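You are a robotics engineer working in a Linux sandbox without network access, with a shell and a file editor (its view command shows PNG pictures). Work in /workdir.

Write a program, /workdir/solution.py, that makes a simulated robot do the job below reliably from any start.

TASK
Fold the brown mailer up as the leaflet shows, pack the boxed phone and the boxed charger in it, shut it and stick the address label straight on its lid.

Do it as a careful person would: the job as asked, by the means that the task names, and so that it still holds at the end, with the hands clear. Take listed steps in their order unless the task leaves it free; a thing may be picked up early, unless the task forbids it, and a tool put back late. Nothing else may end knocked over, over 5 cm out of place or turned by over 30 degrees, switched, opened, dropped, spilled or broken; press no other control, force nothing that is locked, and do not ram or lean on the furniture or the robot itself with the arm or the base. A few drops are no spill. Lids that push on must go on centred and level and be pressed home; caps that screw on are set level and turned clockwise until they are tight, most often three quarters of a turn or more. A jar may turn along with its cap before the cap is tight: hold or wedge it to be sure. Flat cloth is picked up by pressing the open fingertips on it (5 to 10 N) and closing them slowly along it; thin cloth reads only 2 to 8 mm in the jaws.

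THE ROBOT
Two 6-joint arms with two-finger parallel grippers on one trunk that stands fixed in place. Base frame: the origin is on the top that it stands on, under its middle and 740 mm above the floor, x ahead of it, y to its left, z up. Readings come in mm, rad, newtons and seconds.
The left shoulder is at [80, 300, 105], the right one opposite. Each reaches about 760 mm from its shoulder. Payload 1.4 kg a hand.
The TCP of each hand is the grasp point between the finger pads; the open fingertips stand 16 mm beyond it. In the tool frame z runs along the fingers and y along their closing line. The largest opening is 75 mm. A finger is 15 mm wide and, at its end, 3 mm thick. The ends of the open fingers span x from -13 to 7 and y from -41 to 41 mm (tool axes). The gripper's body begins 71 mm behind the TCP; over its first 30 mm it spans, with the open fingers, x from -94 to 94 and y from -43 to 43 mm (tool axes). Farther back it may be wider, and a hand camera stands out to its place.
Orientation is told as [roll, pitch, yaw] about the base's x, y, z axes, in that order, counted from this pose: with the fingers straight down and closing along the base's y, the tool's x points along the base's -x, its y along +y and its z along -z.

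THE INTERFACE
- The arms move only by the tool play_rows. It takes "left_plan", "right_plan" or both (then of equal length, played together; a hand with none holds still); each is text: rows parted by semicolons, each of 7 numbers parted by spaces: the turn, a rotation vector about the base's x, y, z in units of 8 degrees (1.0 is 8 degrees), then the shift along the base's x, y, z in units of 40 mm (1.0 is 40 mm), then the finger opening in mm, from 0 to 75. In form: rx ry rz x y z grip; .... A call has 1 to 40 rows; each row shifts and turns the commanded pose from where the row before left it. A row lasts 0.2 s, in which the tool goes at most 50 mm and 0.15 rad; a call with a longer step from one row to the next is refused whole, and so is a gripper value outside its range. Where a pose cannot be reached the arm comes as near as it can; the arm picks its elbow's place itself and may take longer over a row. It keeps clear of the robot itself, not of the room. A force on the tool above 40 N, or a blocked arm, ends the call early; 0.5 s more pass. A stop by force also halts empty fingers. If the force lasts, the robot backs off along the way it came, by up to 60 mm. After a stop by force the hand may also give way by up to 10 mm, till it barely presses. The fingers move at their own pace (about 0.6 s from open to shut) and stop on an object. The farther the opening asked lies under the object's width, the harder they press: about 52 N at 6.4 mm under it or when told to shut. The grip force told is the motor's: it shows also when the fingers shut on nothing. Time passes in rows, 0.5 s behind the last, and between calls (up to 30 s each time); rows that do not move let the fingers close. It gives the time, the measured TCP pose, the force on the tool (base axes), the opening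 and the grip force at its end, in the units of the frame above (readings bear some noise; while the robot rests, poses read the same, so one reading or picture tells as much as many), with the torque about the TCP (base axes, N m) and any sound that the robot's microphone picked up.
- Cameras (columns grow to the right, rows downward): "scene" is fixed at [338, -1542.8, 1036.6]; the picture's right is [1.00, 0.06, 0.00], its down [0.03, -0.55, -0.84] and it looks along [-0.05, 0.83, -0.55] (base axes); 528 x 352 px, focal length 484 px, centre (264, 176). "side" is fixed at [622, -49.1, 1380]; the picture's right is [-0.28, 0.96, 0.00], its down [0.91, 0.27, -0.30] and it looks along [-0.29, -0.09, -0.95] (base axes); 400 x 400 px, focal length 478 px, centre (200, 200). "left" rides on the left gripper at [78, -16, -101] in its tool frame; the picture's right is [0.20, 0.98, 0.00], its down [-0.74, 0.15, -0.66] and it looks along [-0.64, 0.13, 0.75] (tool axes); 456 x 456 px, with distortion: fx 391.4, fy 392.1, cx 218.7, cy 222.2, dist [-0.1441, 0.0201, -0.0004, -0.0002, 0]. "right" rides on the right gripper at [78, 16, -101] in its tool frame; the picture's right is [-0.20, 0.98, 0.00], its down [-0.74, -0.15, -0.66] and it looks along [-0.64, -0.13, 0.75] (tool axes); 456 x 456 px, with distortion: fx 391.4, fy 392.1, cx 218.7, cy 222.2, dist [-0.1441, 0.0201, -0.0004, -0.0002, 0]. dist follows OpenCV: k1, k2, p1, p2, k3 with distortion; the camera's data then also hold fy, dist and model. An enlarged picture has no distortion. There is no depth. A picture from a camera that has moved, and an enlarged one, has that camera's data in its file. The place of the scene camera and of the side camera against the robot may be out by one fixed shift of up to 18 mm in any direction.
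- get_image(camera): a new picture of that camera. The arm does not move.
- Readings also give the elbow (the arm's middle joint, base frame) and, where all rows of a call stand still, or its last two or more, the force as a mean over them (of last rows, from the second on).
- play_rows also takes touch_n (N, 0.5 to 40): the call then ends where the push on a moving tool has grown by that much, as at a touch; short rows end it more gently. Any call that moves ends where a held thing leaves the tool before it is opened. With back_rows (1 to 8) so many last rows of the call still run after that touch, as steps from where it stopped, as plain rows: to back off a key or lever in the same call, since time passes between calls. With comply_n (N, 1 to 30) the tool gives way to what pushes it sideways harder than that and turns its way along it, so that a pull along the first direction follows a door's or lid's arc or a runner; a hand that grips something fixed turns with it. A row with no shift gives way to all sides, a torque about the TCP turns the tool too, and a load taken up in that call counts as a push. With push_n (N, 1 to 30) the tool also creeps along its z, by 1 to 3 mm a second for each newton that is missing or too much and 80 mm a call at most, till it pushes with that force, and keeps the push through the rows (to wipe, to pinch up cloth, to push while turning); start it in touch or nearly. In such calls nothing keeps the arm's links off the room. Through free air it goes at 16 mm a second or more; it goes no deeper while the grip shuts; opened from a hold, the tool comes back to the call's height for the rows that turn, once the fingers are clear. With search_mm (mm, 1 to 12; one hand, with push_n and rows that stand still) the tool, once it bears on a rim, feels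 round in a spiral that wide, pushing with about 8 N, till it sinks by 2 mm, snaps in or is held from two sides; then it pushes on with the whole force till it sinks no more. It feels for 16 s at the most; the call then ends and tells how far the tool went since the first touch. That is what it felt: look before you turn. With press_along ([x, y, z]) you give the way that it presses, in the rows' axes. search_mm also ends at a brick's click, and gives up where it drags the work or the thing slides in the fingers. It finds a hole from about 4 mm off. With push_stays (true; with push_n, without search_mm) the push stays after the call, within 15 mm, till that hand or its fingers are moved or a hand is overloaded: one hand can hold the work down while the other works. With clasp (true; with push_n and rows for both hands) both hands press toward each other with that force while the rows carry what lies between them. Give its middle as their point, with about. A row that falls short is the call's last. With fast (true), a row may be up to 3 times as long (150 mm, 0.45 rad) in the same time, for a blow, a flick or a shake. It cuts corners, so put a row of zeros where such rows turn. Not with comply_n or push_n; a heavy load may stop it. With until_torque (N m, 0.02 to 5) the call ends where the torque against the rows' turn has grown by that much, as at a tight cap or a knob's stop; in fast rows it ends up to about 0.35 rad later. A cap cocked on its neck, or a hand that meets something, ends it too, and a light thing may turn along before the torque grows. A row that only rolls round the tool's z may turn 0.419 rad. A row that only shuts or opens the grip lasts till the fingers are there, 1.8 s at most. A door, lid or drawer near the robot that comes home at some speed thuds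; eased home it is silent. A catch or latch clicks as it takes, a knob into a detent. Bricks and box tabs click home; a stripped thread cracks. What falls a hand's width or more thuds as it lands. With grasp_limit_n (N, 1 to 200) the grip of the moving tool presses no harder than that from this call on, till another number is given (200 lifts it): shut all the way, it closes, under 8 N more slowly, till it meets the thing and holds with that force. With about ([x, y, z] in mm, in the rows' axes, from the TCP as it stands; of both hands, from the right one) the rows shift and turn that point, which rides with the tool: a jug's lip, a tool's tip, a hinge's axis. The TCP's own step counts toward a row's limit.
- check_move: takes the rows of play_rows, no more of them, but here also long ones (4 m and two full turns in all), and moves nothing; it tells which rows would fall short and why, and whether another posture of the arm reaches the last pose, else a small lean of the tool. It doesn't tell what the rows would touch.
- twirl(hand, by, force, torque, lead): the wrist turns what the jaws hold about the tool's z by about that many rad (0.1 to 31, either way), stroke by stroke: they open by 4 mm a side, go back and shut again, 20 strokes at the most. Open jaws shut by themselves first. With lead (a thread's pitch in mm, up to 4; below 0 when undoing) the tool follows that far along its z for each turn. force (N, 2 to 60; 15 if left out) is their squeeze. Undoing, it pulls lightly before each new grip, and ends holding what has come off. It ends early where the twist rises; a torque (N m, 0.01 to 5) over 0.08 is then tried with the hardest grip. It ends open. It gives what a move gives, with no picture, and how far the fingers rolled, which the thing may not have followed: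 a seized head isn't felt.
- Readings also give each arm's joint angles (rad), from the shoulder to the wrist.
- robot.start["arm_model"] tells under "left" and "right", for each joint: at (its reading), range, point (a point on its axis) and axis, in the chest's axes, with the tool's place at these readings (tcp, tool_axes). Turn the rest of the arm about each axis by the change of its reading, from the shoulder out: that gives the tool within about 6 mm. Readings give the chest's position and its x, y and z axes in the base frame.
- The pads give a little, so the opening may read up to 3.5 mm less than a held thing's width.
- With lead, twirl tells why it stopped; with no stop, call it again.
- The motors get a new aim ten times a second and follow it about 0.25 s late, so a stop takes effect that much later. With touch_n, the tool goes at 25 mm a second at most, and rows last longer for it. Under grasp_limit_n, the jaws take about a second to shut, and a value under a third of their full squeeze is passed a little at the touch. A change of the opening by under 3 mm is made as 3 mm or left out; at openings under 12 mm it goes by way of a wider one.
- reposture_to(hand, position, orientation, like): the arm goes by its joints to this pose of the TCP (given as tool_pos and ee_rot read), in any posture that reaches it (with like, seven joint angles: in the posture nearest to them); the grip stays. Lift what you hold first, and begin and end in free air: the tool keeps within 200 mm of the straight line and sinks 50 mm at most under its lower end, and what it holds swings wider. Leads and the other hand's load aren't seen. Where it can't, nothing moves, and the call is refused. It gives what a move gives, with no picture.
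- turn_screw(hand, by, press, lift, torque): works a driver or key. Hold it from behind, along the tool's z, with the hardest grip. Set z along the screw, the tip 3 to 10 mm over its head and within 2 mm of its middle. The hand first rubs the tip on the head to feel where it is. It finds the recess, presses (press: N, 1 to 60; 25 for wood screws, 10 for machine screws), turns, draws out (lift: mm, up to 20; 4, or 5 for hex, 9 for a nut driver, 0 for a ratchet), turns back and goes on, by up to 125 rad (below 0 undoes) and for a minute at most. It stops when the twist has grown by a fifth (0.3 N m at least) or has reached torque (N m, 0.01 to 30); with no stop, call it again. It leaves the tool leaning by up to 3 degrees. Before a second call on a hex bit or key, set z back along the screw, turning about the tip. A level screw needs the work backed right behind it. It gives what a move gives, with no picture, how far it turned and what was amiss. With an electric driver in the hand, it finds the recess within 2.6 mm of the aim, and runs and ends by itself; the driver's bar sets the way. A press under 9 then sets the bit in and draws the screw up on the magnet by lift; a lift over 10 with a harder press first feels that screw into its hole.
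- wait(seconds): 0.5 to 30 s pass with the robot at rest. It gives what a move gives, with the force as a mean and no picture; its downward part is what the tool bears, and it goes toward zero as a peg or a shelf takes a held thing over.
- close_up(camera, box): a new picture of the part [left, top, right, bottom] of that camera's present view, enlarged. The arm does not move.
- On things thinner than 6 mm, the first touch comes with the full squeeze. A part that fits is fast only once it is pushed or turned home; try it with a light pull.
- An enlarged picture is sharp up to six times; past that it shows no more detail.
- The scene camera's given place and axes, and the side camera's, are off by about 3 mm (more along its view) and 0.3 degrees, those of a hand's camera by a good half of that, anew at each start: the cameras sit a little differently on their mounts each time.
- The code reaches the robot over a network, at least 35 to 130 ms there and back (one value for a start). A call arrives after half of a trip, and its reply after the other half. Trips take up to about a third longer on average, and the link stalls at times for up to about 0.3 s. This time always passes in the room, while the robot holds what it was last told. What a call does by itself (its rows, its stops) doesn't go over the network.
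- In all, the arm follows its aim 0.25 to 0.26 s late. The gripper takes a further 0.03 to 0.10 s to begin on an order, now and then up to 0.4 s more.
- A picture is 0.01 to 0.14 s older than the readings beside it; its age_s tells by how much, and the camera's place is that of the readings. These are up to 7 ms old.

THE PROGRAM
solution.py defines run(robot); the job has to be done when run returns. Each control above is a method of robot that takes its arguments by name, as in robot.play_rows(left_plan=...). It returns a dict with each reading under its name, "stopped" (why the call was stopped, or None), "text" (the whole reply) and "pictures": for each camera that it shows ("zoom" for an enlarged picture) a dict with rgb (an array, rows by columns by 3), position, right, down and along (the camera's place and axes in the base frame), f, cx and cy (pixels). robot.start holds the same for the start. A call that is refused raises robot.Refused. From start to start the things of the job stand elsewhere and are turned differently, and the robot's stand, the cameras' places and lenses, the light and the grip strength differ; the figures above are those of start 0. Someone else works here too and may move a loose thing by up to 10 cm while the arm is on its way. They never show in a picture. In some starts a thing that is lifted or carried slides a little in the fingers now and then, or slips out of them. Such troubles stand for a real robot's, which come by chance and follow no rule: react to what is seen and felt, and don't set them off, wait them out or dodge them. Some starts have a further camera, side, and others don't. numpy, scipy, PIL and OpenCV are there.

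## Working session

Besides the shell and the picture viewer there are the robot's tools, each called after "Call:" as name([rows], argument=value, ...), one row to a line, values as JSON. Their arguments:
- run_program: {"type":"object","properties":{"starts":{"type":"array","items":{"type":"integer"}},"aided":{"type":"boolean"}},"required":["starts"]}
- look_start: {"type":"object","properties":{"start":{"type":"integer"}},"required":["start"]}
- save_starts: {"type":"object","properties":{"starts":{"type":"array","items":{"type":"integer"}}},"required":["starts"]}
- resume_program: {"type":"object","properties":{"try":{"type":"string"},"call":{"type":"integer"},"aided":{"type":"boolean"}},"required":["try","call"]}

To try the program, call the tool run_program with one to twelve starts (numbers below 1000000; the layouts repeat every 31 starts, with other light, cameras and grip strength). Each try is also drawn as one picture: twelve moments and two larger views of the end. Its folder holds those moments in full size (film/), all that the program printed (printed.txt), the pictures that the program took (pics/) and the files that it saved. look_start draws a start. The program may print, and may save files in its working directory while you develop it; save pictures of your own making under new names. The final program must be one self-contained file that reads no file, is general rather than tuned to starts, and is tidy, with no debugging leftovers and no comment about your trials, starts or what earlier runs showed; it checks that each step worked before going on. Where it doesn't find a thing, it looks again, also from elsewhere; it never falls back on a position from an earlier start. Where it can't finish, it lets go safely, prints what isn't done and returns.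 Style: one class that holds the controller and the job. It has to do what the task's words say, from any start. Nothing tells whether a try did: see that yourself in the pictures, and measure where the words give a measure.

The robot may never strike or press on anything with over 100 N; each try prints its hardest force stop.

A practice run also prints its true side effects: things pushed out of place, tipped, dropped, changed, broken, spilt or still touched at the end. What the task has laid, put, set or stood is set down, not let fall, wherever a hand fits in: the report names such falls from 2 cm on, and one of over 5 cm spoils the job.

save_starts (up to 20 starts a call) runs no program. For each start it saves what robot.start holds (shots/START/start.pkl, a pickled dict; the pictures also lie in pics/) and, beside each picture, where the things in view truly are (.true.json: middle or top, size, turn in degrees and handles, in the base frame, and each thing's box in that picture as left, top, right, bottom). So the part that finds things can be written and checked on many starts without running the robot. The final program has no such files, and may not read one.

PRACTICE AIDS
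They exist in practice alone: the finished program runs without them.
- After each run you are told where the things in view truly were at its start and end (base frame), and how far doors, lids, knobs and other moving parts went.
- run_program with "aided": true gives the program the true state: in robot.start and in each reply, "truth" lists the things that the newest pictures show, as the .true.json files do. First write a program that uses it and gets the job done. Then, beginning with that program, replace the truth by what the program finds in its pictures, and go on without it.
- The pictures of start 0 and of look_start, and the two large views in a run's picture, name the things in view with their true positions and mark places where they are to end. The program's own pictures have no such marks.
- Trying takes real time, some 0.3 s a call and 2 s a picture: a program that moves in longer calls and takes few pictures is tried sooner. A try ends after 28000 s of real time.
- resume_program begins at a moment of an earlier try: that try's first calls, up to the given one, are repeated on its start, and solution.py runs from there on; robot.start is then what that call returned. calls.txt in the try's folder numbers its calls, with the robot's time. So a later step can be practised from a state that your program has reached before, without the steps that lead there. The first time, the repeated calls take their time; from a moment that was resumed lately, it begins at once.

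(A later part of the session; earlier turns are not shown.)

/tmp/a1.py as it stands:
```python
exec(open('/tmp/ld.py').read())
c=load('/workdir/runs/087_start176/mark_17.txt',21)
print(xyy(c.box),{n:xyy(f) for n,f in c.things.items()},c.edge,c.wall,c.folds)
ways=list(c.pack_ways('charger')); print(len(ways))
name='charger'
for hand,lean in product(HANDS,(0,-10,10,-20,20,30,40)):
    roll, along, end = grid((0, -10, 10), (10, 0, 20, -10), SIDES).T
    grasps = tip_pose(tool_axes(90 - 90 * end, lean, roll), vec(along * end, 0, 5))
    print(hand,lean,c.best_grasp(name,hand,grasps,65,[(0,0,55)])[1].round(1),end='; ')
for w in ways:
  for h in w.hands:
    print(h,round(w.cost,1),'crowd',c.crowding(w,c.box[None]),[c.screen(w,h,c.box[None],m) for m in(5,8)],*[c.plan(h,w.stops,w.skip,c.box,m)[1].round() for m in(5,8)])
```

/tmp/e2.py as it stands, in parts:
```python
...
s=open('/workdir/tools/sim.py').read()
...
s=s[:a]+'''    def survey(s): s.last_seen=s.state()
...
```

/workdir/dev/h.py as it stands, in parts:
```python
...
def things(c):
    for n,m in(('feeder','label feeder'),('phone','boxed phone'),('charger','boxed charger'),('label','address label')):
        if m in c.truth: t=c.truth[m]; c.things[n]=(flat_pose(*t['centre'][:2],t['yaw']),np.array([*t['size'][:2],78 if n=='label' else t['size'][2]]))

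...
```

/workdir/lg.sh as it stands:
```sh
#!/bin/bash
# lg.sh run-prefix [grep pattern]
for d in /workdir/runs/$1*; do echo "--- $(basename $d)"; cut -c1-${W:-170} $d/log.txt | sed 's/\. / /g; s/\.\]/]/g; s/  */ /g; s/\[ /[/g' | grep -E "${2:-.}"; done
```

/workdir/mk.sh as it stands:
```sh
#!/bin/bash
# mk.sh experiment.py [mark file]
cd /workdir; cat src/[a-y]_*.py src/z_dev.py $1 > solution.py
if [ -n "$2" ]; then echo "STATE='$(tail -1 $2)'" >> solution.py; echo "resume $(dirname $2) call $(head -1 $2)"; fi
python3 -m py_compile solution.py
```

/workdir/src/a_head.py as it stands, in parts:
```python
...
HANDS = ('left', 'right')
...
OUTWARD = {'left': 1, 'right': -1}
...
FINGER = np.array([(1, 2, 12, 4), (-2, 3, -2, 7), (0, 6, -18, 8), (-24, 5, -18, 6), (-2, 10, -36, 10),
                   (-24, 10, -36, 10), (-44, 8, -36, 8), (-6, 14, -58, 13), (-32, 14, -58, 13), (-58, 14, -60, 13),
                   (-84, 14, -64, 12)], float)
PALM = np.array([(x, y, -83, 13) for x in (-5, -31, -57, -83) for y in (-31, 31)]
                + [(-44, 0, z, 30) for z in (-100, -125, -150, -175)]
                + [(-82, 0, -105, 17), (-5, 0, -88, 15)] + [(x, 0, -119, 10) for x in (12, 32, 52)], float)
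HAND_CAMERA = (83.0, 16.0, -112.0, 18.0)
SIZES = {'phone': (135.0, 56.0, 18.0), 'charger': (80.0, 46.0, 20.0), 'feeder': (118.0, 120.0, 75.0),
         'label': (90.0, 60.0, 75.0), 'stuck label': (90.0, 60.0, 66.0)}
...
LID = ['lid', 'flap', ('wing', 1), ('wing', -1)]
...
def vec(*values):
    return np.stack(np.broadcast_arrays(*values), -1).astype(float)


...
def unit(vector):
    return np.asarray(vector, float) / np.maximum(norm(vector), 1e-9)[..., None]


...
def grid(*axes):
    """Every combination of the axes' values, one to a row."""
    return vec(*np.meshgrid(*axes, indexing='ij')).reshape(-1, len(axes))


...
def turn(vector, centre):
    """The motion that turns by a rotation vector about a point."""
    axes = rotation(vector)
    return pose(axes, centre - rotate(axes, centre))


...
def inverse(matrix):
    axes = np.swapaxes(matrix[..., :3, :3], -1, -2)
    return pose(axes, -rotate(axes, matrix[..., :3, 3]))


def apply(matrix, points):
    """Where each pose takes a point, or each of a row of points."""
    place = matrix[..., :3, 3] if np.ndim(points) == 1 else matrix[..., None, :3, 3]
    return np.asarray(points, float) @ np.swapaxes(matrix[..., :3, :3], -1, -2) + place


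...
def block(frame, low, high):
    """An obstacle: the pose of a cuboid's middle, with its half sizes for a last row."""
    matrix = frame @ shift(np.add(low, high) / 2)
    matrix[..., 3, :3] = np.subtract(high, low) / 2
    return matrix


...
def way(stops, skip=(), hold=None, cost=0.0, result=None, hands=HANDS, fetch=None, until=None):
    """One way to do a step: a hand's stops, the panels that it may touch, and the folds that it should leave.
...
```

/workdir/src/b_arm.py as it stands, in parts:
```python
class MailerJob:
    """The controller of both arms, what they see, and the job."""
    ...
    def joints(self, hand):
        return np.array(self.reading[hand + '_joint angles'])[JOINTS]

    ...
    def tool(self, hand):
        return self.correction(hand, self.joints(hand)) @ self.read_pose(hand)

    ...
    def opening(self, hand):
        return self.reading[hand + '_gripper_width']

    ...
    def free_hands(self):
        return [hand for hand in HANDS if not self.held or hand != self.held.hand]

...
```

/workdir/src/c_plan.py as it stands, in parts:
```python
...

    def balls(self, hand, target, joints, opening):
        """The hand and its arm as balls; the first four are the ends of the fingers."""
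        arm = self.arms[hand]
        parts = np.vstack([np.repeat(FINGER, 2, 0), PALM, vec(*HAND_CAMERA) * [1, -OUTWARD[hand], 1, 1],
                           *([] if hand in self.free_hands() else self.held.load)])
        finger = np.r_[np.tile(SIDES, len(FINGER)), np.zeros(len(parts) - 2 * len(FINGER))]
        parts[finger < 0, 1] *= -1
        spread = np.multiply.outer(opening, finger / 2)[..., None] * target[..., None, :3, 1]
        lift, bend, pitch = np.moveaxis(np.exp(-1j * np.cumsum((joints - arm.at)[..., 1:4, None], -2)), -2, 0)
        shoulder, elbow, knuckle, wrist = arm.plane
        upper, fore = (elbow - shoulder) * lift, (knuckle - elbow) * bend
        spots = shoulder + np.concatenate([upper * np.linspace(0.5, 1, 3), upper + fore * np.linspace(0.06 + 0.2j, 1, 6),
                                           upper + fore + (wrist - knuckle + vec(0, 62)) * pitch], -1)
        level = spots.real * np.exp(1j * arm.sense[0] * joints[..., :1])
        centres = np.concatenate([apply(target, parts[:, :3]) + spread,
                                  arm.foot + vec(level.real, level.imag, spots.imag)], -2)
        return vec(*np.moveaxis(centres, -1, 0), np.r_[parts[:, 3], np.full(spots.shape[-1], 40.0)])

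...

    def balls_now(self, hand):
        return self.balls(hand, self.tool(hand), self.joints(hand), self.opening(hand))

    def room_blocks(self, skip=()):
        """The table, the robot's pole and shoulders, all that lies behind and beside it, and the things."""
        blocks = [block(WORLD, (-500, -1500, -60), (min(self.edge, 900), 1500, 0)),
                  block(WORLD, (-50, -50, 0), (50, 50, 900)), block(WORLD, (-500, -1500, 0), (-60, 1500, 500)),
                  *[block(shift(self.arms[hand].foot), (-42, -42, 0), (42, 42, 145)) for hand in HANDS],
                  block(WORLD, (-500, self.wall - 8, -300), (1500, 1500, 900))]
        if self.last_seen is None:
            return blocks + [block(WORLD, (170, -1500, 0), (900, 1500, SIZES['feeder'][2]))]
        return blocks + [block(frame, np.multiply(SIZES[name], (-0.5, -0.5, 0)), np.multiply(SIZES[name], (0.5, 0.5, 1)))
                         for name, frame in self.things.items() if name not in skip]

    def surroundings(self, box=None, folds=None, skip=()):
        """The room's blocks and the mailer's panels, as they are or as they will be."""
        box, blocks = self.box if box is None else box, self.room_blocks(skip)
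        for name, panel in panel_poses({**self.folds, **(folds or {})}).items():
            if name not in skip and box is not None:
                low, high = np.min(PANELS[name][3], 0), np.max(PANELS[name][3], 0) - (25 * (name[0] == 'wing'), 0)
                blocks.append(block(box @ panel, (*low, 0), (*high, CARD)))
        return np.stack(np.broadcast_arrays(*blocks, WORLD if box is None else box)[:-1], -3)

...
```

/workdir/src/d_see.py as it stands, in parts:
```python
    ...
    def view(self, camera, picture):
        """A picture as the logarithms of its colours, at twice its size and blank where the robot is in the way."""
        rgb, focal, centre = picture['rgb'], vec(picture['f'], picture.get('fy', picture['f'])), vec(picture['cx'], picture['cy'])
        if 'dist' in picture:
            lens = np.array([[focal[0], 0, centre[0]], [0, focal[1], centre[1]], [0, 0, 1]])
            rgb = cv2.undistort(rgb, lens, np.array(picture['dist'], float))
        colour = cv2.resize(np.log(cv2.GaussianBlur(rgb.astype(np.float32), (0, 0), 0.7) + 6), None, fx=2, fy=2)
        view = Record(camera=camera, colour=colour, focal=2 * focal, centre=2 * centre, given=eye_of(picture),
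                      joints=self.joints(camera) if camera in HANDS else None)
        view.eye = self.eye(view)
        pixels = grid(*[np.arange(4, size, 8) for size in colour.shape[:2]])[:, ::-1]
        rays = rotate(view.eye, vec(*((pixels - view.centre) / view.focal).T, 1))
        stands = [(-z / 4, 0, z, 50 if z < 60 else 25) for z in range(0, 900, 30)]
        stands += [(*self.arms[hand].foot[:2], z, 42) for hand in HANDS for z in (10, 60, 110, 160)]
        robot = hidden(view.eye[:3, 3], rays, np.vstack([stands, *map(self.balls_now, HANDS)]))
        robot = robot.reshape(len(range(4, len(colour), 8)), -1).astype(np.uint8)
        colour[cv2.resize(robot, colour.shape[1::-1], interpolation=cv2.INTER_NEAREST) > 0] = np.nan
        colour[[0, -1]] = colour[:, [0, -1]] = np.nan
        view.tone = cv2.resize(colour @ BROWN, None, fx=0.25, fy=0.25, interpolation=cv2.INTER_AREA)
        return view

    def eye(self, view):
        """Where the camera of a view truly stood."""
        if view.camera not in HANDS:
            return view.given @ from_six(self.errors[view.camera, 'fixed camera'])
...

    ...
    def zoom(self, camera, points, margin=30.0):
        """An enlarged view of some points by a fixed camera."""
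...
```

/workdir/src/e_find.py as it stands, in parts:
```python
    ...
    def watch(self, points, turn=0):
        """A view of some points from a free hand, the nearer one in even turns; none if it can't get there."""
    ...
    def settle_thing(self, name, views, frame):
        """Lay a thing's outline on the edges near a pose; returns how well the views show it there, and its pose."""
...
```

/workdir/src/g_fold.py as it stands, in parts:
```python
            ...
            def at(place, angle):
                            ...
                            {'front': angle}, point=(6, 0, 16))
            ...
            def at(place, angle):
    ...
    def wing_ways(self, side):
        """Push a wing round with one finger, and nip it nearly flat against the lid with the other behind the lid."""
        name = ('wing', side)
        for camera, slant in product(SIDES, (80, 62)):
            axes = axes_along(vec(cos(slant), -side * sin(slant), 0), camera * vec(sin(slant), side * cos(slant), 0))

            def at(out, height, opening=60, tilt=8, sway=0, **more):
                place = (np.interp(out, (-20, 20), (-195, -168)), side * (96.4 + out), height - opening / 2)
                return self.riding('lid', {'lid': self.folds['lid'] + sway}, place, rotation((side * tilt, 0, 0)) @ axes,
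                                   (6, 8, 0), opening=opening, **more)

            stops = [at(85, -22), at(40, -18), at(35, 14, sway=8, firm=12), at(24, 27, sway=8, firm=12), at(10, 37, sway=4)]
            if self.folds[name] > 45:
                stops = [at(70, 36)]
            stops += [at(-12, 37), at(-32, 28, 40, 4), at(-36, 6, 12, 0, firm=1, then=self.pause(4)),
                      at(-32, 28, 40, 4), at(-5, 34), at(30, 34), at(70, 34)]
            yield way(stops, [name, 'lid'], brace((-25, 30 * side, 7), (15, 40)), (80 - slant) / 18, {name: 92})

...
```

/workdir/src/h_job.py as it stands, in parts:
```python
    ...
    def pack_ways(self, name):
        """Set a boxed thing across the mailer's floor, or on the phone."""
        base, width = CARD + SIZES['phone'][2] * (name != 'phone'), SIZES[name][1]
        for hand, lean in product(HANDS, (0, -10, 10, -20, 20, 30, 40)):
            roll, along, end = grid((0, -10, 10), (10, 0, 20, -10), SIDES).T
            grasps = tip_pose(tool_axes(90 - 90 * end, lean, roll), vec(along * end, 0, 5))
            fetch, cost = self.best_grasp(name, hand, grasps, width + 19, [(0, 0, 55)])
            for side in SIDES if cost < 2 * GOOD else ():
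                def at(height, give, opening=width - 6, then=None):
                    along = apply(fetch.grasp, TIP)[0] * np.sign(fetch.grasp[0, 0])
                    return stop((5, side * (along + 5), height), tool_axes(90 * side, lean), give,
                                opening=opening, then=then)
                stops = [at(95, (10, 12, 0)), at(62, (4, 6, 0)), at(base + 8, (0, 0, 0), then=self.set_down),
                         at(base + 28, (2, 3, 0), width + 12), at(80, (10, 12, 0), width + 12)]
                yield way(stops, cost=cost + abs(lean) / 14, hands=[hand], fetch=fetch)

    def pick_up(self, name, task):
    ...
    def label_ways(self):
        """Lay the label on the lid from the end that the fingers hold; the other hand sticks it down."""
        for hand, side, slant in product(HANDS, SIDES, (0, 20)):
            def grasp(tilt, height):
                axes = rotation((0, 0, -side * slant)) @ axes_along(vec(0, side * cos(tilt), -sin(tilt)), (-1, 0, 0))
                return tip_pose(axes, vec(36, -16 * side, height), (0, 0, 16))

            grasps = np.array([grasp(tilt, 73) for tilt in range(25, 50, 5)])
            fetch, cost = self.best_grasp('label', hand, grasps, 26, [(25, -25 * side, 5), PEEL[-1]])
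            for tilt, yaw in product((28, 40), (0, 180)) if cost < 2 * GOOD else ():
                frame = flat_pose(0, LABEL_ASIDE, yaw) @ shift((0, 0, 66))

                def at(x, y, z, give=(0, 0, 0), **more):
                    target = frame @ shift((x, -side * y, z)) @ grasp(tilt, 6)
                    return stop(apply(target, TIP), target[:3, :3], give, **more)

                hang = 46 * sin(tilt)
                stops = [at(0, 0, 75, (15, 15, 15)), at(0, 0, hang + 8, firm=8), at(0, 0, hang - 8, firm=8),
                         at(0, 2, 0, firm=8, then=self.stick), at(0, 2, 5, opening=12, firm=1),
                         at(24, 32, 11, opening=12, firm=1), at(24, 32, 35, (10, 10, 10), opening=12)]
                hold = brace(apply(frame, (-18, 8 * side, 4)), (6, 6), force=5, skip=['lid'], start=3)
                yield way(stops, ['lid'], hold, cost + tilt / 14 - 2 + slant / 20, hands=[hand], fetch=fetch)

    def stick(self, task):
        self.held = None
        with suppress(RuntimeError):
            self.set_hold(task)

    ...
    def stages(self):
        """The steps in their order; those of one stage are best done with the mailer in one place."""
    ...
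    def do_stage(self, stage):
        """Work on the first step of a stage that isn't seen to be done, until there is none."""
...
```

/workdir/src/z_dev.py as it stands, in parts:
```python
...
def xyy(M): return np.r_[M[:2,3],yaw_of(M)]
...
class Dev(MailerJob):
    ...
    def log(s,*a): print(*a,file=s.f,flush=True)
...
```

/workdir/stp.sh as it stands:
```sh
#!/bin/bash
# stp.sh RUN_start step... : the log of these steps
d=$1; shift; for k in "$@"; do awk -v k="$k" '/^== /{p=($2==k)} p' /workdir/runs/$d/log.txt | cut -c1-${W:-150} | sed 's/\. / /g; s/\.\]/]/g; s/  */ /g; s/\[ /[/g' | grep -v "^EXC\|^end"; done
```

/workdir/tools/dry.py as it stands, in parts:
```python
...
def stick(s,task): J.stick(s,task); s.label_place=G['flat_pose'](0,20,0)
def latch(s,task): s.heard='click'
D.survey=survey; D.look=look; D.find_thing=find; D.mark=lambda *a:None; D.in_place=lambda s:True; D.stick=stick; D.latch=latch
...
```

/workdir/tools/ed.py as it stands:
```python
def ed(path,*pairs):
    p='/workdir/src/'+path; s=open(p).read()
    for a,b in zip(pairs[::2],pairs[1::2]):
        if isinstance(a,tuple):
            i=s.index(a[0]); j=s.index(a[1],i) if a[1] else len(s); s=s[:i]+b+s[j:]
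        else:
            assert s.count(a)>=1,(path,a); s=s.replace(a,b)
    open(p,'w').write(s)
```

Call:
resume_program(try="087_start176", call=384, aided=true)

```text
start 176: the program ran to its end; ended at 991 s after 111 calls; force stops 0; side effects: none; picture: runs/102_start176/film.png
truly, at the start (base frame, mm): brown mailer middle [249.0, 18.0, 2.0], turned 117.0 degrees; boxed phone middle [289.0, -396.0, 9.0], turned -22.0 degrees; brown mailer inside top [245.0, 16.0, 3.0], turned 117.0 degrees; boxed charger middle [171.0, -386.0, 10.0], turned -81.0 degrees; address label middle [326.0, 293.0, 75.0], turned 87.0 degrees; label feeder middle [288.0, 295.0, 38.0], turned 87.0 degrees; brown mailer left inner wall middle [342.0, -169.0, 2.0], turned to 0.0 degrees (shut 90.0, open 0.0); brown mailer right front ear middle [275.0, 182.0, 2.0], turned to -0.0 degrees (shut 90.0, open 0.0); brown mailer left wall top middle [327.0, -138.0, 2.0], turned to 0.0 degrees (shut 90.0, open 0.0); brown mailer left outer wall middle [312.0, -107.0, 2.0], turned to 0.0 degrees (shut 90.0, open 0.0); brown mailer left back ear middle [223.0, -146.0, 2.0], turned to 0.0 degrees (shut 90.0, open 0.0); brown mailer left front ear middle [396.0, -59.0, 2.0], turned to -0.0 degrees (shut 90.0, open 0.0); brown mailer front wall middle [337.0, 62.0, 2.0], turned to 0.0 degrees (shut 90.0, open 0.0); brown mailer right wall top middle [171.0, 175.0, 2.0], turned to 0.0 degrees (shut 90.0, open 0.0); brown mailer right inner wall middle [156.0, 205.0, 2.0], turned to 0.0 degrees (shut 90.0, open 0.0); brown mailer right outer wall middle [187.0, 143.0, 2.0], turned to 0.0 degrees (shut 90.0, open 0.0)
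truly, at the end (base frame, mm): brown mailer middle [306.0, -7.0, 2.0], turned -100.0 degrees; boxed phone middle [289.0, -396.0, 9.0], turned -22.0 degrees; brown mailer inside top [310.0, -8.0, 3.0], turned -100.0 degrees; boxed charger middle [171.0, -386.0, 10.0], turned -81.0 degrees; address label middle [323.0, 299.0, 75.0], turned 94.0 degrees; brown mailer right lid wing middle [379.0, -116.0, 131.0], turned to 95.5 degrees (shut 90.0, open 0.0); brown mailer right wall top middle [289.0, -111.0, 65.0], turned to 80.1 degrees (shut 90.0, open 0.0); brown mailer right outer wall middle [288.0, -114.0, 33.0], turned to 89.6 degrees (shut 90.0, open 0.0); brown mailer right inner wall middle [289.0, -107.0, 35.0], turned to 99.1 degrees (shut 90.0, open 0.0); label feeder middle [288.0, 295.0, 38.0], turned 87.0 degrees; brown mailer tuck flap middle [438.0, -30.0, 189.0], turned to 69.9 degrees (shut 90.0, open 0.0); brown mailer lid middle [412.0, -26.0, 115.0], turned to -39.0 degrees (shut 90.0, open 0.0); brown mailer back wall middle [372.0, -19.0, 33.0], turned to 90.0 degrees (shut 90.0, open 0.0); brown mailer left lid wing middle [411.0, 71.0, 131.0], turned to 94.2 degrees (shut 90.0, open 0.0); brown mailer left wall top middle [324.0, 96.0, 65.0], turned to 80.8 degrees (shut 90.0, open 0.0); brown mailer left outer wall middle [325.0, 100.0, 33.0], turned to 89.6 degrees (shut 90.0, open 0.0)
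truly, parts that move: brown mailer left inner wall turns from 90 (shut) to 0 (open) degrees: 0 at the start, 0 to 98.5 on the way, 98.4 at the end; brown mailer right front ear turns from 90 (shut) to 0 (open) degrees: -0 at the start, -0 to 89.7 on the way, 89.7 at the end; brown mailer left wall top turns from 90 (shut) to 0 (open) degrees: 0 at the start, 0 to 80.8 on the way, 80.8 at the end; brown mailer left outer wall turns from 90 (shut) to 0 (open) degrees: 0 at the start, 0 to 89.6 on the way, 89.6 at the end; brown mailer left back ear turns from 90 (shut) to 0 (open) degrees: 0 at the start, 0 to 89.6 on the way, 89.6 at the end; brown mailer left front ear turns from 90 (shut) to 0 (open) degrees: -0 at the start, -0 to -0 on the way, -0 at the end; brown mailer front wall turns from 90 (shut) to 0 (open) degrees: 0 at the start, 0 to 90.6 on the way, 89.5 at the end; brown mailer right wall top turns from 90 (shut) to 0 (open) degrees: 0 at the start, 0 to 80.1 on the way, 80.1 at the end
```

```bash
cd /workdir; W=150 ./lg.sh 102
```

```text
--- 102_start176
== 12 fold a wing #385 847s
#385 847s carry r[66 55 36] to [306 -4 171]
 T#396 872s [303 -4 171] 
#396 872s do r cost 0.5/0.0 hold [-10 30 7] z [0 0 -1]
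 hold F [0.7 -1.6 20.8]
 #407 895s s1 r[-132 131 66] lag[-0 1 1] F[-3 2 -1] w60 
 #411 898s s2 r[-105 128 92] lag[5 -1 4] F[-5 5 -2] w60 back=91 lid=-24 w+=14
 #416 902s s3 r[-98 117 97] lag[15 -4 8] F[-7 4 -2] w60 w+=38
 #419 903s s4 r[-97 106 99] lag[6 -4 10] F[5 4 -4] w60 lid=-25 w+=71
 #422 905s s5 r[-103 82 113] lag[0 -2 5] F[3 3 -1] w60 box[-0 -3 1] lid=-35 w+=122
 #425 906s s6 r[-101 65 118] lag[-1 -0 1] F[3 3 1] w39 box[-0 -3 1] lid=-40 w+=138
 #429 912s s7 r[-108 61 115] lag[-2 -1 0] F[4 1 -0] w12 box[-0 -3 1] back=89 w+=165
 #432 913s s8 r[-102 63 120] lag[-1 1 -0] F[-3 -0 -1] w41 box[-0 -3 1] w+=136
 #435 915s s9 r[-100 90 112] lag[1 1 -3] F[-4 -0 -0] w60 box[-0 -3 1] w+=104
 #438 916s s10 r[-91 125 98] lag[2 2 -2] F[2 -1 -1] w60 box[-0 -3 1] w+=96
 #441 918s s11 r[-89 166 96] lag[1 0 -0] F[4 -4 -0] w60 box[-0 -3 1]
 T#446 927s [304 -2 172] w+=96
== 13 fold a wing #447 930s
#447 930s do l cost 2.9/0.0 hold [-10 -30 7] z [0 0 -1]
 hold F [-0.4 1.9 6.8]
 #457 951s s1 l[-127 -137 63] lag[-2 1 -0] F[-0 -1 1] w60 
 #461 955s s2 l[-102 -132 87] lag[1 2 7] F[-4 -3 -5] w60 w-=20 lid=-26
 #464 957s s3 l[-89 -120 95] lag[-1 1 5] F[1 -0 -2] w60 w-=52
 #467 958s s4 l[-88 -109 99] lag[-1 2 5] F[-4 -4 -3] w60 box[-2 4 -1] w-=71
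 #470 960s s5 l[-100 -86 112] lag[-1 1 2] F[5 -0 -0] w60 box[-3 4 -2] w-=106 lid=-36
 #473 961s s6 l[-103 -67 119] lag[-1 3 0] F[3 -2 1] w40 box[-3 4 -2] w-=130 lid=-41
 #477 967s s7 l[-110 -61 114] lag[1 2 -0] F[3 -1 1] w12 box[-2 4 -2] w-=162
 #480 968s s8 l[-103 -65 120] lag[-0 0 -1] F[-4 -2 0] w40 box[-2 4 -2] w-=134 lid=-40
 #483 970s s9 l[-99 -92 108] lag[-1 1 0] F[2 2 1] w60 box[-2 4 -2] w-=98
 #486 971s s10 l[-90 -126 98] lag[1 -0 -2] F[2 2 0] w60 box[-2 4 -2] w-=94
 #489 973s s11 l[-89 -165 95] lag[-0 -1 1] F[-0 -0 -2] w60 box[-2 4 -2]
 T#495 991s [306 -7 170] w-=94
end #495 991s real 217 cpu 19
```

```bash
cd /workdir && W=190 ./stp.sh 087_start162 14 15 19 20 21; W=170 ./lg.sh 08[67] "label \[|stopped in row.*force|---" | grep -v "^ >>.*left the tool" | sed 's/stopped in row//; s/the force on the tool//' | cut -c1-130 | head -70
```

```text
== 14 fold the flap #446 1026s
#446 1026s do l cost 3.0/0.0 hold [20 62 7] z [0 0 -1]
 T#465 1083s [274 -84 -170] flap=62
== 15 fold a wing #466 1086s
#466 1086s carry r[66 55 36] to [318 -173 -150]
 T#476 1114s [319 -174 -150] 
#476 1114s carry r[66 -55 36] to [348 -413 -130]
 T#487 1136s [345 -414 -131] 
#487 1136s do l cost 3.0/0.0 hold [0 -0 7] z [-0.3 0.1 -0.9]
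 >> #506 1176s left hand out of reach: row 17 (row 17: the arm would meet the other arm; short by 7.0 mm and 0.035 rad)
 >> #507 1177s right hand out of reach: row 4 (row 4: the arm would meet the other arm; short by 9.0 mm and 0.0 rad)
 >> #508 1178s left hand out of reach: row 4 (row 4: the arm would meet the other arm; short by 6.0 mm and 0.017 rad)
 >> #509 1180s right hand out of reach: row 5 (row 5: the arm would meet the other arm; short by 7.0 mm and 0.0 rad)
 T#513 1187s [345 -413 -131] w-=97
== 19 stick the label on #603 1400s
 at #607 1407s True [-0.4 0.7 0.5
#613 1419s do l cost 4.4/4.2 hold [-18 12 70] z [0.2 0.1 -1 ]
 T#632 1450s [362 -22 -22] w+=98(-9)
 label [-3.5 26 -5.6] [-5.5 26.9 65 ] -6.0 3
== 20 press the label down #633 1454s
#633 1454s do r cost 0.0/0.0
 T#641 1476s [362 -22 -22] flap=88(-5) w+=98(-9)
 label [-3.2 25.7 -5.7] [-4.6 27.3 64 ] -6.0 2
--- 086_start124
 edge 415 wall 540 phone [-1.7 0.6 0.2] charger [-2.6 -2.1 1 ] label [0.1 -0.1 -1 ]
 >> #236 522s  1 (left hand):  passed its limit at 40 N
 >> #331 724s  1 (right hand):  passed its limit at 40 N
--- 086_start125
 edge 417 wall 436 phone [-0.2 0.6 -0 ] charger [-0.5 0.8 -0 ] label [0.2 0.4 -0.4]
--- 086_start126
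 edge 419 wall 437 phone [-0.6 1.2 0.4] charger [-0.6 -0 -0.4] label [-1 2.2 -0 ]
--- 086_start128
 edge 416 wall 738 phone [0.8 -1.3 -0.6] charger [-0.1 -1.6 0.5] label [0.6 0 -0.7]
--- 086_start129
 edge 420 wall 433 phone [1.1 0 1.2] charger [-1.4 -0.7 -0.3] label [-1.1 -1.4 1.6]
--- 086_start134
 edge 417 wall 438 phone [0.5 0.8 -0.5] charger [-0.1 0.7 0.4] label [-17 -19.3 -89.5]
--- 087_start155
 edge 416 wall 543 phone [-1.7 1.5 0.2] charger [-1.1 -0.7 0.2] label [-0.9 0.7 -0.1]
 >> #337 750s  1 (right hand):  passed its limit at 40 N
 label [-0.9 24 0.2] [-0.8 24.8 64 ] 0.0 2
 label [-0.9 24 0.1] [-0.8 24.8 64 ] 0.0 2
--- 087_start156
 edge 417 wall 437 phone [-1.8 0.4 -0.2] charger [-1.5 1.5 2.2] label [0.6 0.9 1.5]
 label [0.4 20.6 -1.9] [1.2 21.8 64 ] -1.0 2
 label [0.5 20.5 -1.8] [1.2 21.8 64 ] -1.0 2
--- 087_start157
 edge 417 wall 436 phone [-1.5 -0.7 0 ] charger [-2.9 -0.3 -0.1] label [0.7 0.5 1.8]
--- 087_start158
 edge 417 wall 439 phone [-1.3 1.8 0.6] charger [-1.5 -0.4 1.1] label [1.3 1.7 1.4]
 label [0.3 22.7 -1.9] [1.5 21.9 64 ] -2.0 2
 label [0.3 22.6 -1.8] [1.5 21.9 64 ] -2.0 2
--- 087_start159
 edge 415 wall 735 phone [1 1 -0.3] charger [-0.1 0.3 0.8] label [-0.9 1 0.4]
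 >> #233 540s  2 (right hand):  passed its limit at 40 N
 label [-0.7 25.3 0.4] [0.8 26.9 64 ] 1.0 2
 label [-0.7 25.4 0.3] [0.8 26.9 64 ] 1.0 2
--- 087_start161
 edge 366 wall 784 phone [0.6 -1.7 0.2] charger [0.8 -1.5 0.8] label [-0.5 -1.4 0.9]
 label [0.3 23.9 -0.2] [0.2 25.8 64 ] 0.0 2
 label [0.3 23.8 -0.2] [1 25.2 64 ] 0.0 2
--- 087_start162
 edge 419 wall 434 phone [1.5 1.1 -1.2] charger [0.1 1.2 3.6] label [-0.3 0.4 0.3]
 >> #118 253s  4 (right hand):  passed its limit at 40 N
 >> #172 366s  2 (left hand):  passed its limit at 40 N
 >> #267 620s  2 (left hand):  passed its limit at 40 N
 >> #271 629s heard: click, click |  12 (right hand):  passed its limit at 42 N
 label [-3.5 26 -5.6] [-5.5 26.9 65 ] -6.0 3
 label [-3.2 25.7 -5.7] [-4.6 27.3 64 ] -6.0 2
--- 087_start163
 edge 416 wall 437 phone [-2.6 1.6 -0.6] charger [-3 3.2 -0.7] label [-1.2 1.6 2.6]
 >> #239 554s  12 (right hand):  passed its limit at 40 N
 label [-1.3 14.9 -0.1] [0.9 16.5 64 ] 0.0 2
 label [-1.2 14.8 0 ] [0.9 16.5 64 ] 0.0 2
--- 087_start167
 edge 414 wall 438 phone [-1.6 0.6 -0.6] charger [-2.7 1 0.5] label [-0.5 0.9 0 ]
 label [-0.8 22.3 -1.6] [0.1 23.7 64 ] -1.0 2
 label [-0.6 22.2 -2.1] [0.1 23.7 64 ] -1.0 2
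--- 087_start176
 edge 414 wall 634 phone [-0.1 0.1 -0.1] charger [-2.2 -2.9 -0.5] label [-0.3 0.1 -0.8]
 >> #342 745s  2 (left hand):  passed its limit at 40 N
```

```bash
cd /workdir && for d in runs/08[4-7]*; do awk -v d=$(basename $d) '/^== /{p=($3=="stick")} p&&/ do /{c=$4" "$6} p&&/^  label/{print d,c,$0}' $d/log.txt; done | sed 's/  */ /g'; cat > /tmp/e.py <<'E'
exec(open('/workdir/tools/ed.py').read())
ed('g_fold.py',
"at(35, 14, sway=8, firm=12), at(24, 27, sway=8, firm=12), at(10, 37, sway=4)]","at(35, 14, sway=12, firm=12), at(24, 27, sway=12, firm=12),\n                     at(10, 37, sway=7)]")
ed('c_plan.py',
("        return blocks + [block(frame, np.multiply","    def surroundings"),
'''        sizes = {**SIZES, 'label': np.add(SIZES['label'], (20, 20, 12))}
        return blocks + [block(frame, np.multiply(sizes[name], (-0.5, -0.5, 0)), np.multiply(sizes[name], (0.5, 0.5, 1)))
                         for name, frame in self.things.items() if name not in skip]

''')
ed('h_job.py',
"                yield way(stops, cost=cost + abs(lean) / 14, hands=[hand], fetch=fetch)\n",
"                yield way(stops, LID[2:] if self.folds['lid'] > -22 else (), cost=cost + abs(lean) / 14, hands=[hand],\n                          fetch=fetch)\n")
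E
python3 /tmp/e.py; python3 /tmp/a1.py | tail -6 | cut -c1-160 | tail -5
cat > dev/b1.py <<'E'
PEEK=2; TRIES=1
def exp(c):
    c.k=18
    c.do_stage([*c.stages()][-1])
E
./mk.sh dev/b1.py runs/087_start162/mark_19.txt
```

```text
087_start155 l 4.5/4.2 label [-0.9 24. 0.2] [-0.8 24.8 64. ] 0.0 2
087_start156 l 0.0/0.0 label [ 0.4 20.6 -1.9] [ 1.2 21.8 64. ] -1.0 2
087_start158 l 0.2/0.0 label [ 0.3 22.7 -1.9] [ 1.5 21.9 64. ] -2.0 2
087_start159 l 0.2/0.0 label [-0.7 25.3 0.4] [ 0.8 26.9 64. ] 1.0 2
087_start161 l 0.2/0.0 label [ 0.3 23.9 -0.2] [ 0.2 25.8 64. ] 0.0 2
087_start162 l 4.4/4.2 label [-3.5 26. -5.6] [-5.5 26.9 65. ] -6.0 3
087_start163 r 0.2/0.1 label [-1.3 14.9 -0.1] [ 0.9 16.5 64. ] 0.0 2
087_start167 l 0.4/0.4 label [-0.8 22.3 -1.6] [ 0.1 23.7 64. ] -1.0 2
right 4.9 crowd [0.] [array([4.9]), array([6.8])] [0. 0. 5. 0. 0.] [ 1.  0. 14.  1.  0.]
right 2.0 crowd [0.] [array([2.]), array([2.])] [0. 0. 1. 1. 0.] [0. 0. 6. 1. 0.]
right 2.0 crowd [0.] [array([3.]), array([82.7])] [0. 0. 1. 1. 0.] [2. 0. 6. 1. 1.]
right 1.8 crowd [0.] [array([1.8]), array([2.9])] [ 0.  0. 25.  0.  0.] [ 0.  0. 50.  1.  0.]
right 1.8 crowd [0.] [array([58.8]), array([236.4])] [ 1.  2. 25.  0.  1.] [ 4.  3. 50.  6.  2.]
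resume runs/087_start162 call 603
```

Call:
resume_program(try="087_start162", call=603, aided=true)

```text
start 162: the program ran to its end; ended at 1477 s after 61 calls; force stops 4, the hardest at 42 N; side effects: none; picture: runs/103_start162/film.png
truly, at the start (base frame, mm): brown mailer middle [248.0, -196.0, 2.0], turned 55.0 degrees; boxed phone middle [311.0, -659.0, 9.0], turned -6.0 degrees; brown mailer inside top [245.0, -194.0, 3.0], turned 55.0 degrees; boxed charger middle [163.0, -582.0, 10.0], turned -59.0 degrees; address label middle [286.0, 155.0, 75.0], turned 90.0 degrees; brown mailer front wall middle [329.0, -252.0, 2.0], turned to 0.0 degrees (shut 90.0, open 0.0); brown mailer right front ear middle [404.0, -140.0, 2.0], turned to -0.0 degrees (shut 90.0, open 0.0); brown mailer left front ear middle [251.0, -362.0, 2.0], turned to -0.0 degrees (shut 90.0, open 0.0); label feeder middle [248.0, 155.0, 38.0], turned 90.0 degrees; brown mailer right outer wall middle [328.0, -81.0, 2.0], turned to 0.0 degrees (shut 90.0, open 0.0); brown mailer left outer wall middle [169.0, -311.0, 2.0], turned to 0.0 degrees (shut 90.0, open 0.0); brown mailer right wall top middle [348.0, -52.0, 2.0], turned to 0.0 degrees (shut 90.0, open 0.0); brown mailer left wall top middle [149.0, -340.0, 2.0], turned to 0.0 degrees (shut 90.0, open 0.0); brown mailer right inner wall middle [367.0, -24.0, 2.0], turned to 0.0 degrees (shut 90.0, open 0.0); brown mailer left inner wall middle [129.0, -368.0, 2.0], turned to 0.0 degrees (shut 90.0, open 0.0); brown mailer back wall middle [167.0, -140.0, 2.0], turned to -0.0 degrees (shut 90.0, open 0.0)
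truly, at the end (base frame, mm): brown mailer middle [362.0, -21.0, 2.0], turned 68.0 degrees; boxed phone middle [366.0, -25.0, 12.0], turned 67.0 degrees; brown mailer inside top [358.0, -20.0, 3.0], turned 68.0 degrees; boxed charger middle [364.0, -27.0, 31.0], turned 68.0 degrees; address label middle [370.0, 2.0, 64.0], turned 70.0 degrees; brown mailer right wall top middle [401.0, 76.0, 65.0], turned to 81.3 degrees (shut 90.0, open 0.0); label feeder middle [248.0, 155.0, 38.0], turned 90.0 degrees; brown mailer right back ear middle [367.0, 90.0, 31.0], turned to 89.6 degrees (shut 90.0, open 0.0); brown mailer left wall top middle [323.0, -119.0, 65.0], turned to 82.0 degrees (shut 90.0, open 0.0); brown mailer right outer wall middle [402.0, 79.0, 33.0], turned to 89.6 degrees (shut 90.0, open 0.0); brown mailer right inner wall middle [399.0, 73.0, 35.0], turned to 98.0 degrees (shut 90.0, open 0.0); brown mailer right lid wing middle [397.0, 66.0, 39.0], turned to 97.5 degrees (shut 90.0, open 0.0); brown mailer left front ear middle [357.0, -133.0, 32.0], turned to 89.6 degrees (shut 90.0, open 0.0); brown mailer left outer wall middle [321.0, -122.0, 33.0], turned to 89.6 degrees (shut 90.0, open 0.0); brown mailer left lid wing middle [327.0, -109.0, 39.0], turned to 97.2 degrees (shut 90.0, open 0.0); brown mailer left inner wall middle [324.0, -116.0, 34.0], turned to 97.3 degrees (shut 90.0, open 0.0)
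truly, parts that move: brown mailer front wall turns from 90 (shut) to 0 (open) degrees: 0 at the start, 0 to 145.7 on the way, 89.5 at the end; brown mailer right front ear turns from 90 (shut) to 0 (open) degrees: -0 at the start, -26.5 to 147.5 on the way, 89.6 at the end; brown mailer left front ear turns from 90 (shut) to 0 (open) degrees: -0 at the start, -26.5 to 164.6 on the way, 89.6 at the end; brown mailer right outer wall turns from 90 (shut) to 0 (open) degrees: 0 at the start, 0 to 90.4 on the way, 89.6 at the end; brown mailer left outer wall turns from 90 (shut) to 0 (open) degrees: 0 at the start, 0 to 90.4 on the way, 89.6 at the end; brown mailer right wall top turns from 90 (shut) to 0 (open) degrees: 0 at the start, -0.1 to 99 on the way, 81.3 at the end; brown mailer left wall top turns from 90 (shut) to 0 (open) degrees: 0 at the start, -0.2 to 99.3 on the way, 82 at the end; brown mailer right inner wall turns from 90 (shut) to 0 (open) degrees: 0 at the start, -0.1 to 110.7 on the way, 98 at the end
```

```bash
cd /workdir; W=150 ./lg.sh 103
```

```text
--- 103_start162
== 19 stick the label on #604 1402s
 #607 1409s mv l[-94 197 77] lag[1 -1 1] F[2 3 -1] w30 L[-137 136 75] 22 t0
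 at #610 1409s True [-0.4 0.7 0.5
 #613 1412s mv l[-106 163 74] lag[-2 1 -1] F[3 3 2] w30 L[-137 136 75] 22 t0
 #616 1413s mv l[-106 164 74] lag[-2 1 -2] F[2 2 3] w30 L[-137 136 75] 22 t0
 #619 1414s mv l[-106 165 74] lag[-4 0 -3] F[3 1 3] w30 L[-137 136 75] 22 t0
 #622 1415s mv l[-106 165 74] lag[-5 0 -4] F[3 1 3] w30 L[-137 136 75] 22 t0
 #625 1417s mv l[-107 161 77] lag[-4 3 -7] F[-0 3 5] w0 L[-134 131 79] 28 t4
 #628 1422s mv l[-74 176 145] lag[-1 2 -2] F[-2 -3 -0] w0 L[-106 151 138] 16 t46
#628 1422s do l cost 4.4/4.2 hold [-18 12 70] z [0.2 0.1 -1 ]
 #633 1428s s1 l[39 36 102] lag[-1 1 -0] F[-1 -0 1] w0 L[-2 26 96] -2 t31
 #636 1429s s2 l[38 37 86] lag[0 0 -1] F[0 1 1] w0 L[-2 26 80] -2 t31
 hold F [0.5 1.3 4.9]
 #642 1437s s3 l[39 40 71] lag[0 -0 0] F[-1 -0 1] w0 L[-1 24 72] 1 t14
 #645 1438s s4 l[39 38 75] lag[-0 1 2] F[-1 -0 -2] w12 L[-2 24 73] 2 t8
 #648 1441s s5 l[64 68 84] lag[-1 1 0] F[-5 -1 1] w12 L[-1 24 66] 2 t4
 T#655 1452s [362 -21 -22] w+=98(-9)
 label [0.1 23 1.6] [-1.2 24.3 64 ] 2.0 2
== 20 press the label down #656 1455s
#656 1455s do r cost 0.0/0.0
 #661 1472s s15 r[36 22 77] lag[0 2 -1] F[-1 -3 -1] w29 
 T#664 1477s [362 -21 -22] w+=98(-9)
 label [0.2 22.9 1.9] [-1.2 24.3 64 ] 2.0 2
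end #664 1477s real 121 cpu 9
```

```bash
cd /workdir && cat > /tmp/e.py <<'E'
exec(open('/workdir/tools/ed.py').read())
ed('c_plan.py',
("    def balls(self, hand","        finger = np.r_"),
'''    def balls(self, hand, target, joints, opening, loaded=True):
        """The hand, what it holds and its arm as balls; the first four are the ends of the fingers."""
        arm, load = self.arms[hand], self.held.load if loaded and hand not in self.free_hands() else []
        parts = np.vstack([np.repeat(FINGER, 2, 0), PALM, vec(*HAND_CAMERA) * [1, -OUTWARD[hand], 1, 1], *load])
''',
'''    def balls_now(self, hand):
        return self.balls(hand, self.tool(hand), self.joints(hand), self.opening(hand))''',
'''    def balls_now(self, hand, loaded=True):
        return self.balls(hand, self.tool(hand), self.joints(hand), self.opening(hand), loaded)''')
ed('d_see.py',"np.vstack([stands, *map(self.balls_now, HANDS)]))","np.vstack([stands, *[self.balls_now(hand, False) for hand in HANDS]]))")
ed('h_job.py',
"                stops = [at(0, 0, 75, (15, 15, 15)), at(0, 0, hang + 8, firm=8), at(0, 0, hang - 8, firm=8),\n",
"""                stops = [at(0, 0, 75, (15, 15, 15)),
                         at(0, 0, hang + 12, firm=8, then=partial(self.straighten, grasp(0, 66), frame)),
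                         at(0, 0, hang + 6, firm=8), at(0, 0, hang - 8, firm=8),
""",
"force=5, skip=['lid'], start=3)","force=5, skip=['lid'], start=4)",
"    def stick(self, task):",
'''    def straighten(self, grasp, goal, task):
        """See how the label lies in the fingers, and shift the stops that lay it on to make up for that."""
        frame, goal = self.tool(task.hand) @ inverse(grasp), task.box @ goal
        points = apply(frame, grid((-0.5, 0.5), (-0.5, 0.5), [1]) * SIZES['stuck label'])
        views = [self.zoom(camera, points) for camera in self.fixed_cameras]
        for turn_number in range(3):
            views = [view for view in views if unit(apply(inverse(frame), view.eye[:3, 3]) - (0, 0, 66))[2] > 0.45]
            support, seen = self.settle_thing('stuck label', views, frame) if views else (0, frame)
            if support > 0.45:
                task.poses[:] = goal @ inverse(seen) @ frame @ inverse(goal) @ task.poses
                break
            views += self.watch(points) if turn_number < 2 else []

    def stick(self, task):''')
ed('z_dev.py',"    def latch(s,task):",'''    def settle_thing(s,name,views,frame):
        r=MailerJob.settle_thing(s,name,views,frame)
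        if s.held and name=='stuck label' and abs(frame[2,2])<0.99: s.log('  in hand',s.at(),[v.camera for v in views],round(r[0],2),xyy(inverse(frame)@r[1]))
        return r
    def latch(s,task):''')
E
python3 /tmp/e.py
cat > dev/b1.py <<'E'
PEEK=1; TRIES=1
def come_near(s,*a):
    return MailerJob.come_near(s,*a)@turn(vec(0,0,8),vec(36,0,0))
Dev.come_near=come_near
def exp(c):
    c.k=18
    c.do_stage([*c.stages()][-1])
E
./mk.sh dev/b1.py runs/087_start162/mark_19.txt; cat tools/dry.py
```

```text
resume runs/087_start162 call 603
# dry run of solution.py on a perfect, contact-free robot with a perfect job: python3 tools/dry.py START
import sys,os,pickle,json,numpy as np
k=int(sys.argv[1]); G={}; os.makedirs(f'/tmp/dry{k}',exist_ok=True); os.chdir(f'/tmp/dry{k}'); exec(open('/workdir/solution.py').read(),G)
from scipy.spatial.transform import Rotation as Rot
WALL={0:632,4:728,6:780,13:636,19:540,21:648,30:572,7:480}
class Robot:
    dry=1
    class Refused(Exception): pass
    def __init__(s):
        s.start=pickle.load(open(f'/workdir/shots/{k}/start.pkl','rb')); th={}
        for c in ['scene','side','left','right']:
            for t in json.load(open(f'/workdir/shots/{k}/pics/000_{c}.true.json'))['things']: th[t['name']]=t
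        s.j=G['MailerJob'](s); s.P={h:s.j.read_pose(h) for h in G['HANDS']}; s.r=dict(s.start,text=''); s.start['truth']=list(th.values())
    def upd(s):
        for h,P in s.P.items():
            q=s.j.solve(h,P)[0]; s.r[h+'_joint angles']=np.insert(q,2,0); s.r[h+'_tool_pos']=P[:3,3].copy(); s.r[h+'_ee_rot']=Rot.from_matrix(P[:3,:3]@G['TOOL_DOWN']).as_euler('xyz')
    def play_rows(s,left_plan=None,right_plan=None,**kw):
        s.r=dict(s.r)
        for h,p in(('left',left_plan),('right',right_plan)):
            for row in (p.split(';') if p else []):
                v=np.array(row.split(),float); assert np.linalg.norm(v[:3])*8<8.6 and np.linalg.norm(v[3:6])<1.25 and 0<=v[6]<=75,row
                s.P[h]=G['pose'](G['rotation'](v[:3]*8)@s.P[h][:3,:3],s.P[h][:3,3]+v[3:6]*40); s.r[h+'_gripper_width']=v[6]+5*(v[6] in(40,50))
        s.r['time']+=0.5+0.2*len((left_plan or right_plan).split(';')); s.upd(); return s.r
    def check_move(s,**k): return dict(text='ok')
    def wait(s,seconds): s.r['time']+=seconds; return s.r
    def close_up(s,camera,box): return dict(s.r,pictures={'zoom':s.start['pictures'][camera]})
    def get_image(s,camera): return dict(s.r,pictures={camera:s.start['pictures'][camera]})
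D=G['Dev']; J=G['MailerJob']
def survey(s):
    try: J.survey(s)
    except RuntimeError as e: s.log('SURVEY',e)
    s.errors={k:v*0 for k,v in s.errors.items()}; s.anchor('left','right')
    m=s.truth['brown mailer']; s.box=G['flat_pose'](*m['centre'][:2],G['wrap'](m['yaw']-90,180)); s.sync(G['LOOKS'].keys()-{'stuck label'}); s.edge={6:365,15:365,13:398}.get(k,410); s.wall=WALL.get(k,436); s.truth={}; s.last_seen=s.state()
    s.robot.r.start['truth']=[]; s.robot.r.r.pop('truth',None)
    s.q=[]
    try: J.look(s); s.log('look',s.q,J.in_place(s)); s.folds['lid']=90; s.last_seen=s.state(); J.look(s)
    except RuntimeError as e: s.log('LOOK',e,s.q)
    s.log(s.match_thing('stuck label',[s.snap('side')],s.box))
    s.folds=dict.fromkeys(s.folds,0.); s.box=G['flat_pose'](*m['centre'][:2],G['wrap'](m['yaw']-90,180)); s.last_seen=s.state()
def look(s,touched=()): s.clear_view(s.mailer_points()[::6]); s.box,s.folds=G["unpack"](s.state()); s.last_seen=s.state()
def find(s,name,views,near=None):
    old=dict(s.things); r=J.find_thing(s,name,views,near)
    if near is not None: s.things=old; return True
    return r
def stick(s,task): J.stick(s,task); s.label_place=G['flat_pose'](0,20,0)
def latch(s,task): s.heard='click'
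D.survey=survey; D.look=look; D.find_thing=find; D.mark=lambda *a:None; D.in_place=lambda s:True; D.stick=stick; D.latch=latch
G['run'](Robot())
print(''.join(l for l in open('log.txt') if not l.startswith(('  T#','  E#','MARK','=='))))
```

Call:
resume_program(try="087_start162", call=603, aided=true)

```text
start 162: the program ran to its end; ended at 2317 s after 269 calls; force stops 0; side effects: post label is still touched; picture: runs/104_start162/film.png
truly, at the start (base frame, mm): brown mailer middle [248.0, -196.0, 2.0], turned 55.0 degrees; boxed phone middle [311.0, -659.0, 9.0], turned -6.0 degrees; brown mailer inside top [245.0, -194.0, 3.0], turned 55.0 degrees; boxed charger middle [163.0, -582.0, 10.0], turned -59.0 degrees; address label middle [286.0, 155.0, 75.0], turned 90.0 degrees; brown mailer front wall middle [329.0, -252.0, 2.0], turned to 0.0 degrees (shut 90.0, open 0.0); brown mailer right front ear middle [404.0, -140.0, 2.0], turned to -0.0 degrees (shut 90.0, open 0.0); brown mailer left front ear middle [251.0, -362.0, 2.0], turned to -0.0 degrees (shut 90.0, open 0.0); label feeder middle [248.0, 155.0, 38.0], turned 90.0 degrees; brown mailer right outer wall middle [328.0, -81.0, 2.0], turned to 0.0 degrees (shut 90.0, open 0.0); brown mailer left outer wall middle [169.0, -311.0, 2.0], turned to 0.0 degrees (shut 90.0, open 0.0); brown mailer right wall top middle [348.0, -52.0, 2.0], turned to 0.0 degrees (shut 90.0, open 0.0); brown mailer left wall top middle [149.0, -340.0, 2.0], turned to 0.0 degrees (shut 90.0, open 0.0); brown mailer right inner wall middle [367.0, -24.0, 2.0], turned to 0.0 degrees (shut 90.0, open 0.0); brown mailer left inner wall middle [129.0, -368.0, 2.0], turned to 0.0 degrees (shut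 90.0, open 0.0); brown mailer back wall middle [167.0, -140.0, 2.0], turned to -0.0 degrees (shut 90.0, open 0.0)
truly, at the end (base frame, mm): brown mailer middle [362.0, -22.0, 2.0], turned 68.0 degrees; address label middle [381.0, 190.0, 161.0], turned 117.0 degrees; brown mailer right wall top middle [401.0, 76.0, 65.0], turned to 81.3 degrees (shut 90.0, open 0.0); brown mailer left wall top middle [322.0, -119.0, 65.0], turned to 82.0 degrees (shut 90.0, open 0.0); label feeder middle [247.0, 155.0, 38.0], turned 90.0 degrees; brown mailer left outer wall middle [321.0, -122.0, 33.0], turned to 89.6 degrees (shut 90.0, open 0.0); brown mailer right outer wall middle [402.0, 79.0, 33.0], turned to 89.6 degrees (shut 90.0, open 0.0); brown mailer left inner wall middle [324.0, -116.0, 34.0], turned to 97.3 degrees (shut 90.0, open 0.0); brown mailer right inner wall middle [400.0, 72.0, 35.0], turned to 98.0 degrees (shut 90.0, open 0.0); brown mailer left lid wing middle [326.0, -109.0, 39.0], turned to 97.2 degrees (shut 90.0, open 0.0); brown mailer lid middle [361.0, -21.0, 62.0], turned to 91.5 degrees (shut 90.0, open 0.0); brown mailer back wall middle [300.0, 3.0, 33.0], turned to 90.6 degrees (shut 90.0, open 0.0); brown mailer front wall middle [424.0, -47.0, 33.0], turned to 89.5 degrees (shut 90.0, open 0.0); brown mailer tuck flap middle [421.0, -46.0, 32.0], turned to 88.1 degrees (shut 90.0, open 0.0)
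truly, parts that move: brown mailer front wall turns from 90 (shut) to 0 (open) degrees: 0 at the start, 0 to 89.5 on the way, 89.5 at the end; brown mailer right front ear turns from 90 (shut) to 0 (open) degrees: -0 at the start, -0 to 89.6 on the way, 89.6 at the end; brown mailer left front ear turns from 90 (shut) to 0 (open) degrees: -0 at the start, -0 to 89.6 on the way, 89.6 at the end; brown mailer right outer wall turns from 90 (shut) to 0 (open) degrees: 0 at the start, 0 to 89.6 on the way, 89.6 at the end; brown mailer left outer wall turns from 90 (shut) to 0 (open) degrees: 0 at the start, 0 to 89.6 on the way, 89.6 at the end; brown mailer right wall top turns from 90 (shut) to 0 (open) degrees: 0 at the start, 0 to 81.3 on the way, 81.3 at the end; brown mailer left wall top turns from 90 (shut) to 0 (open) degrees: 0 at the start, 0 to 82 on the way, 82 at the end; brown mailer right inner wall turns from 90 (shut) to 0 (open) degrees: 0 at the start, 0 to 98 on the way, 98 at the end
```

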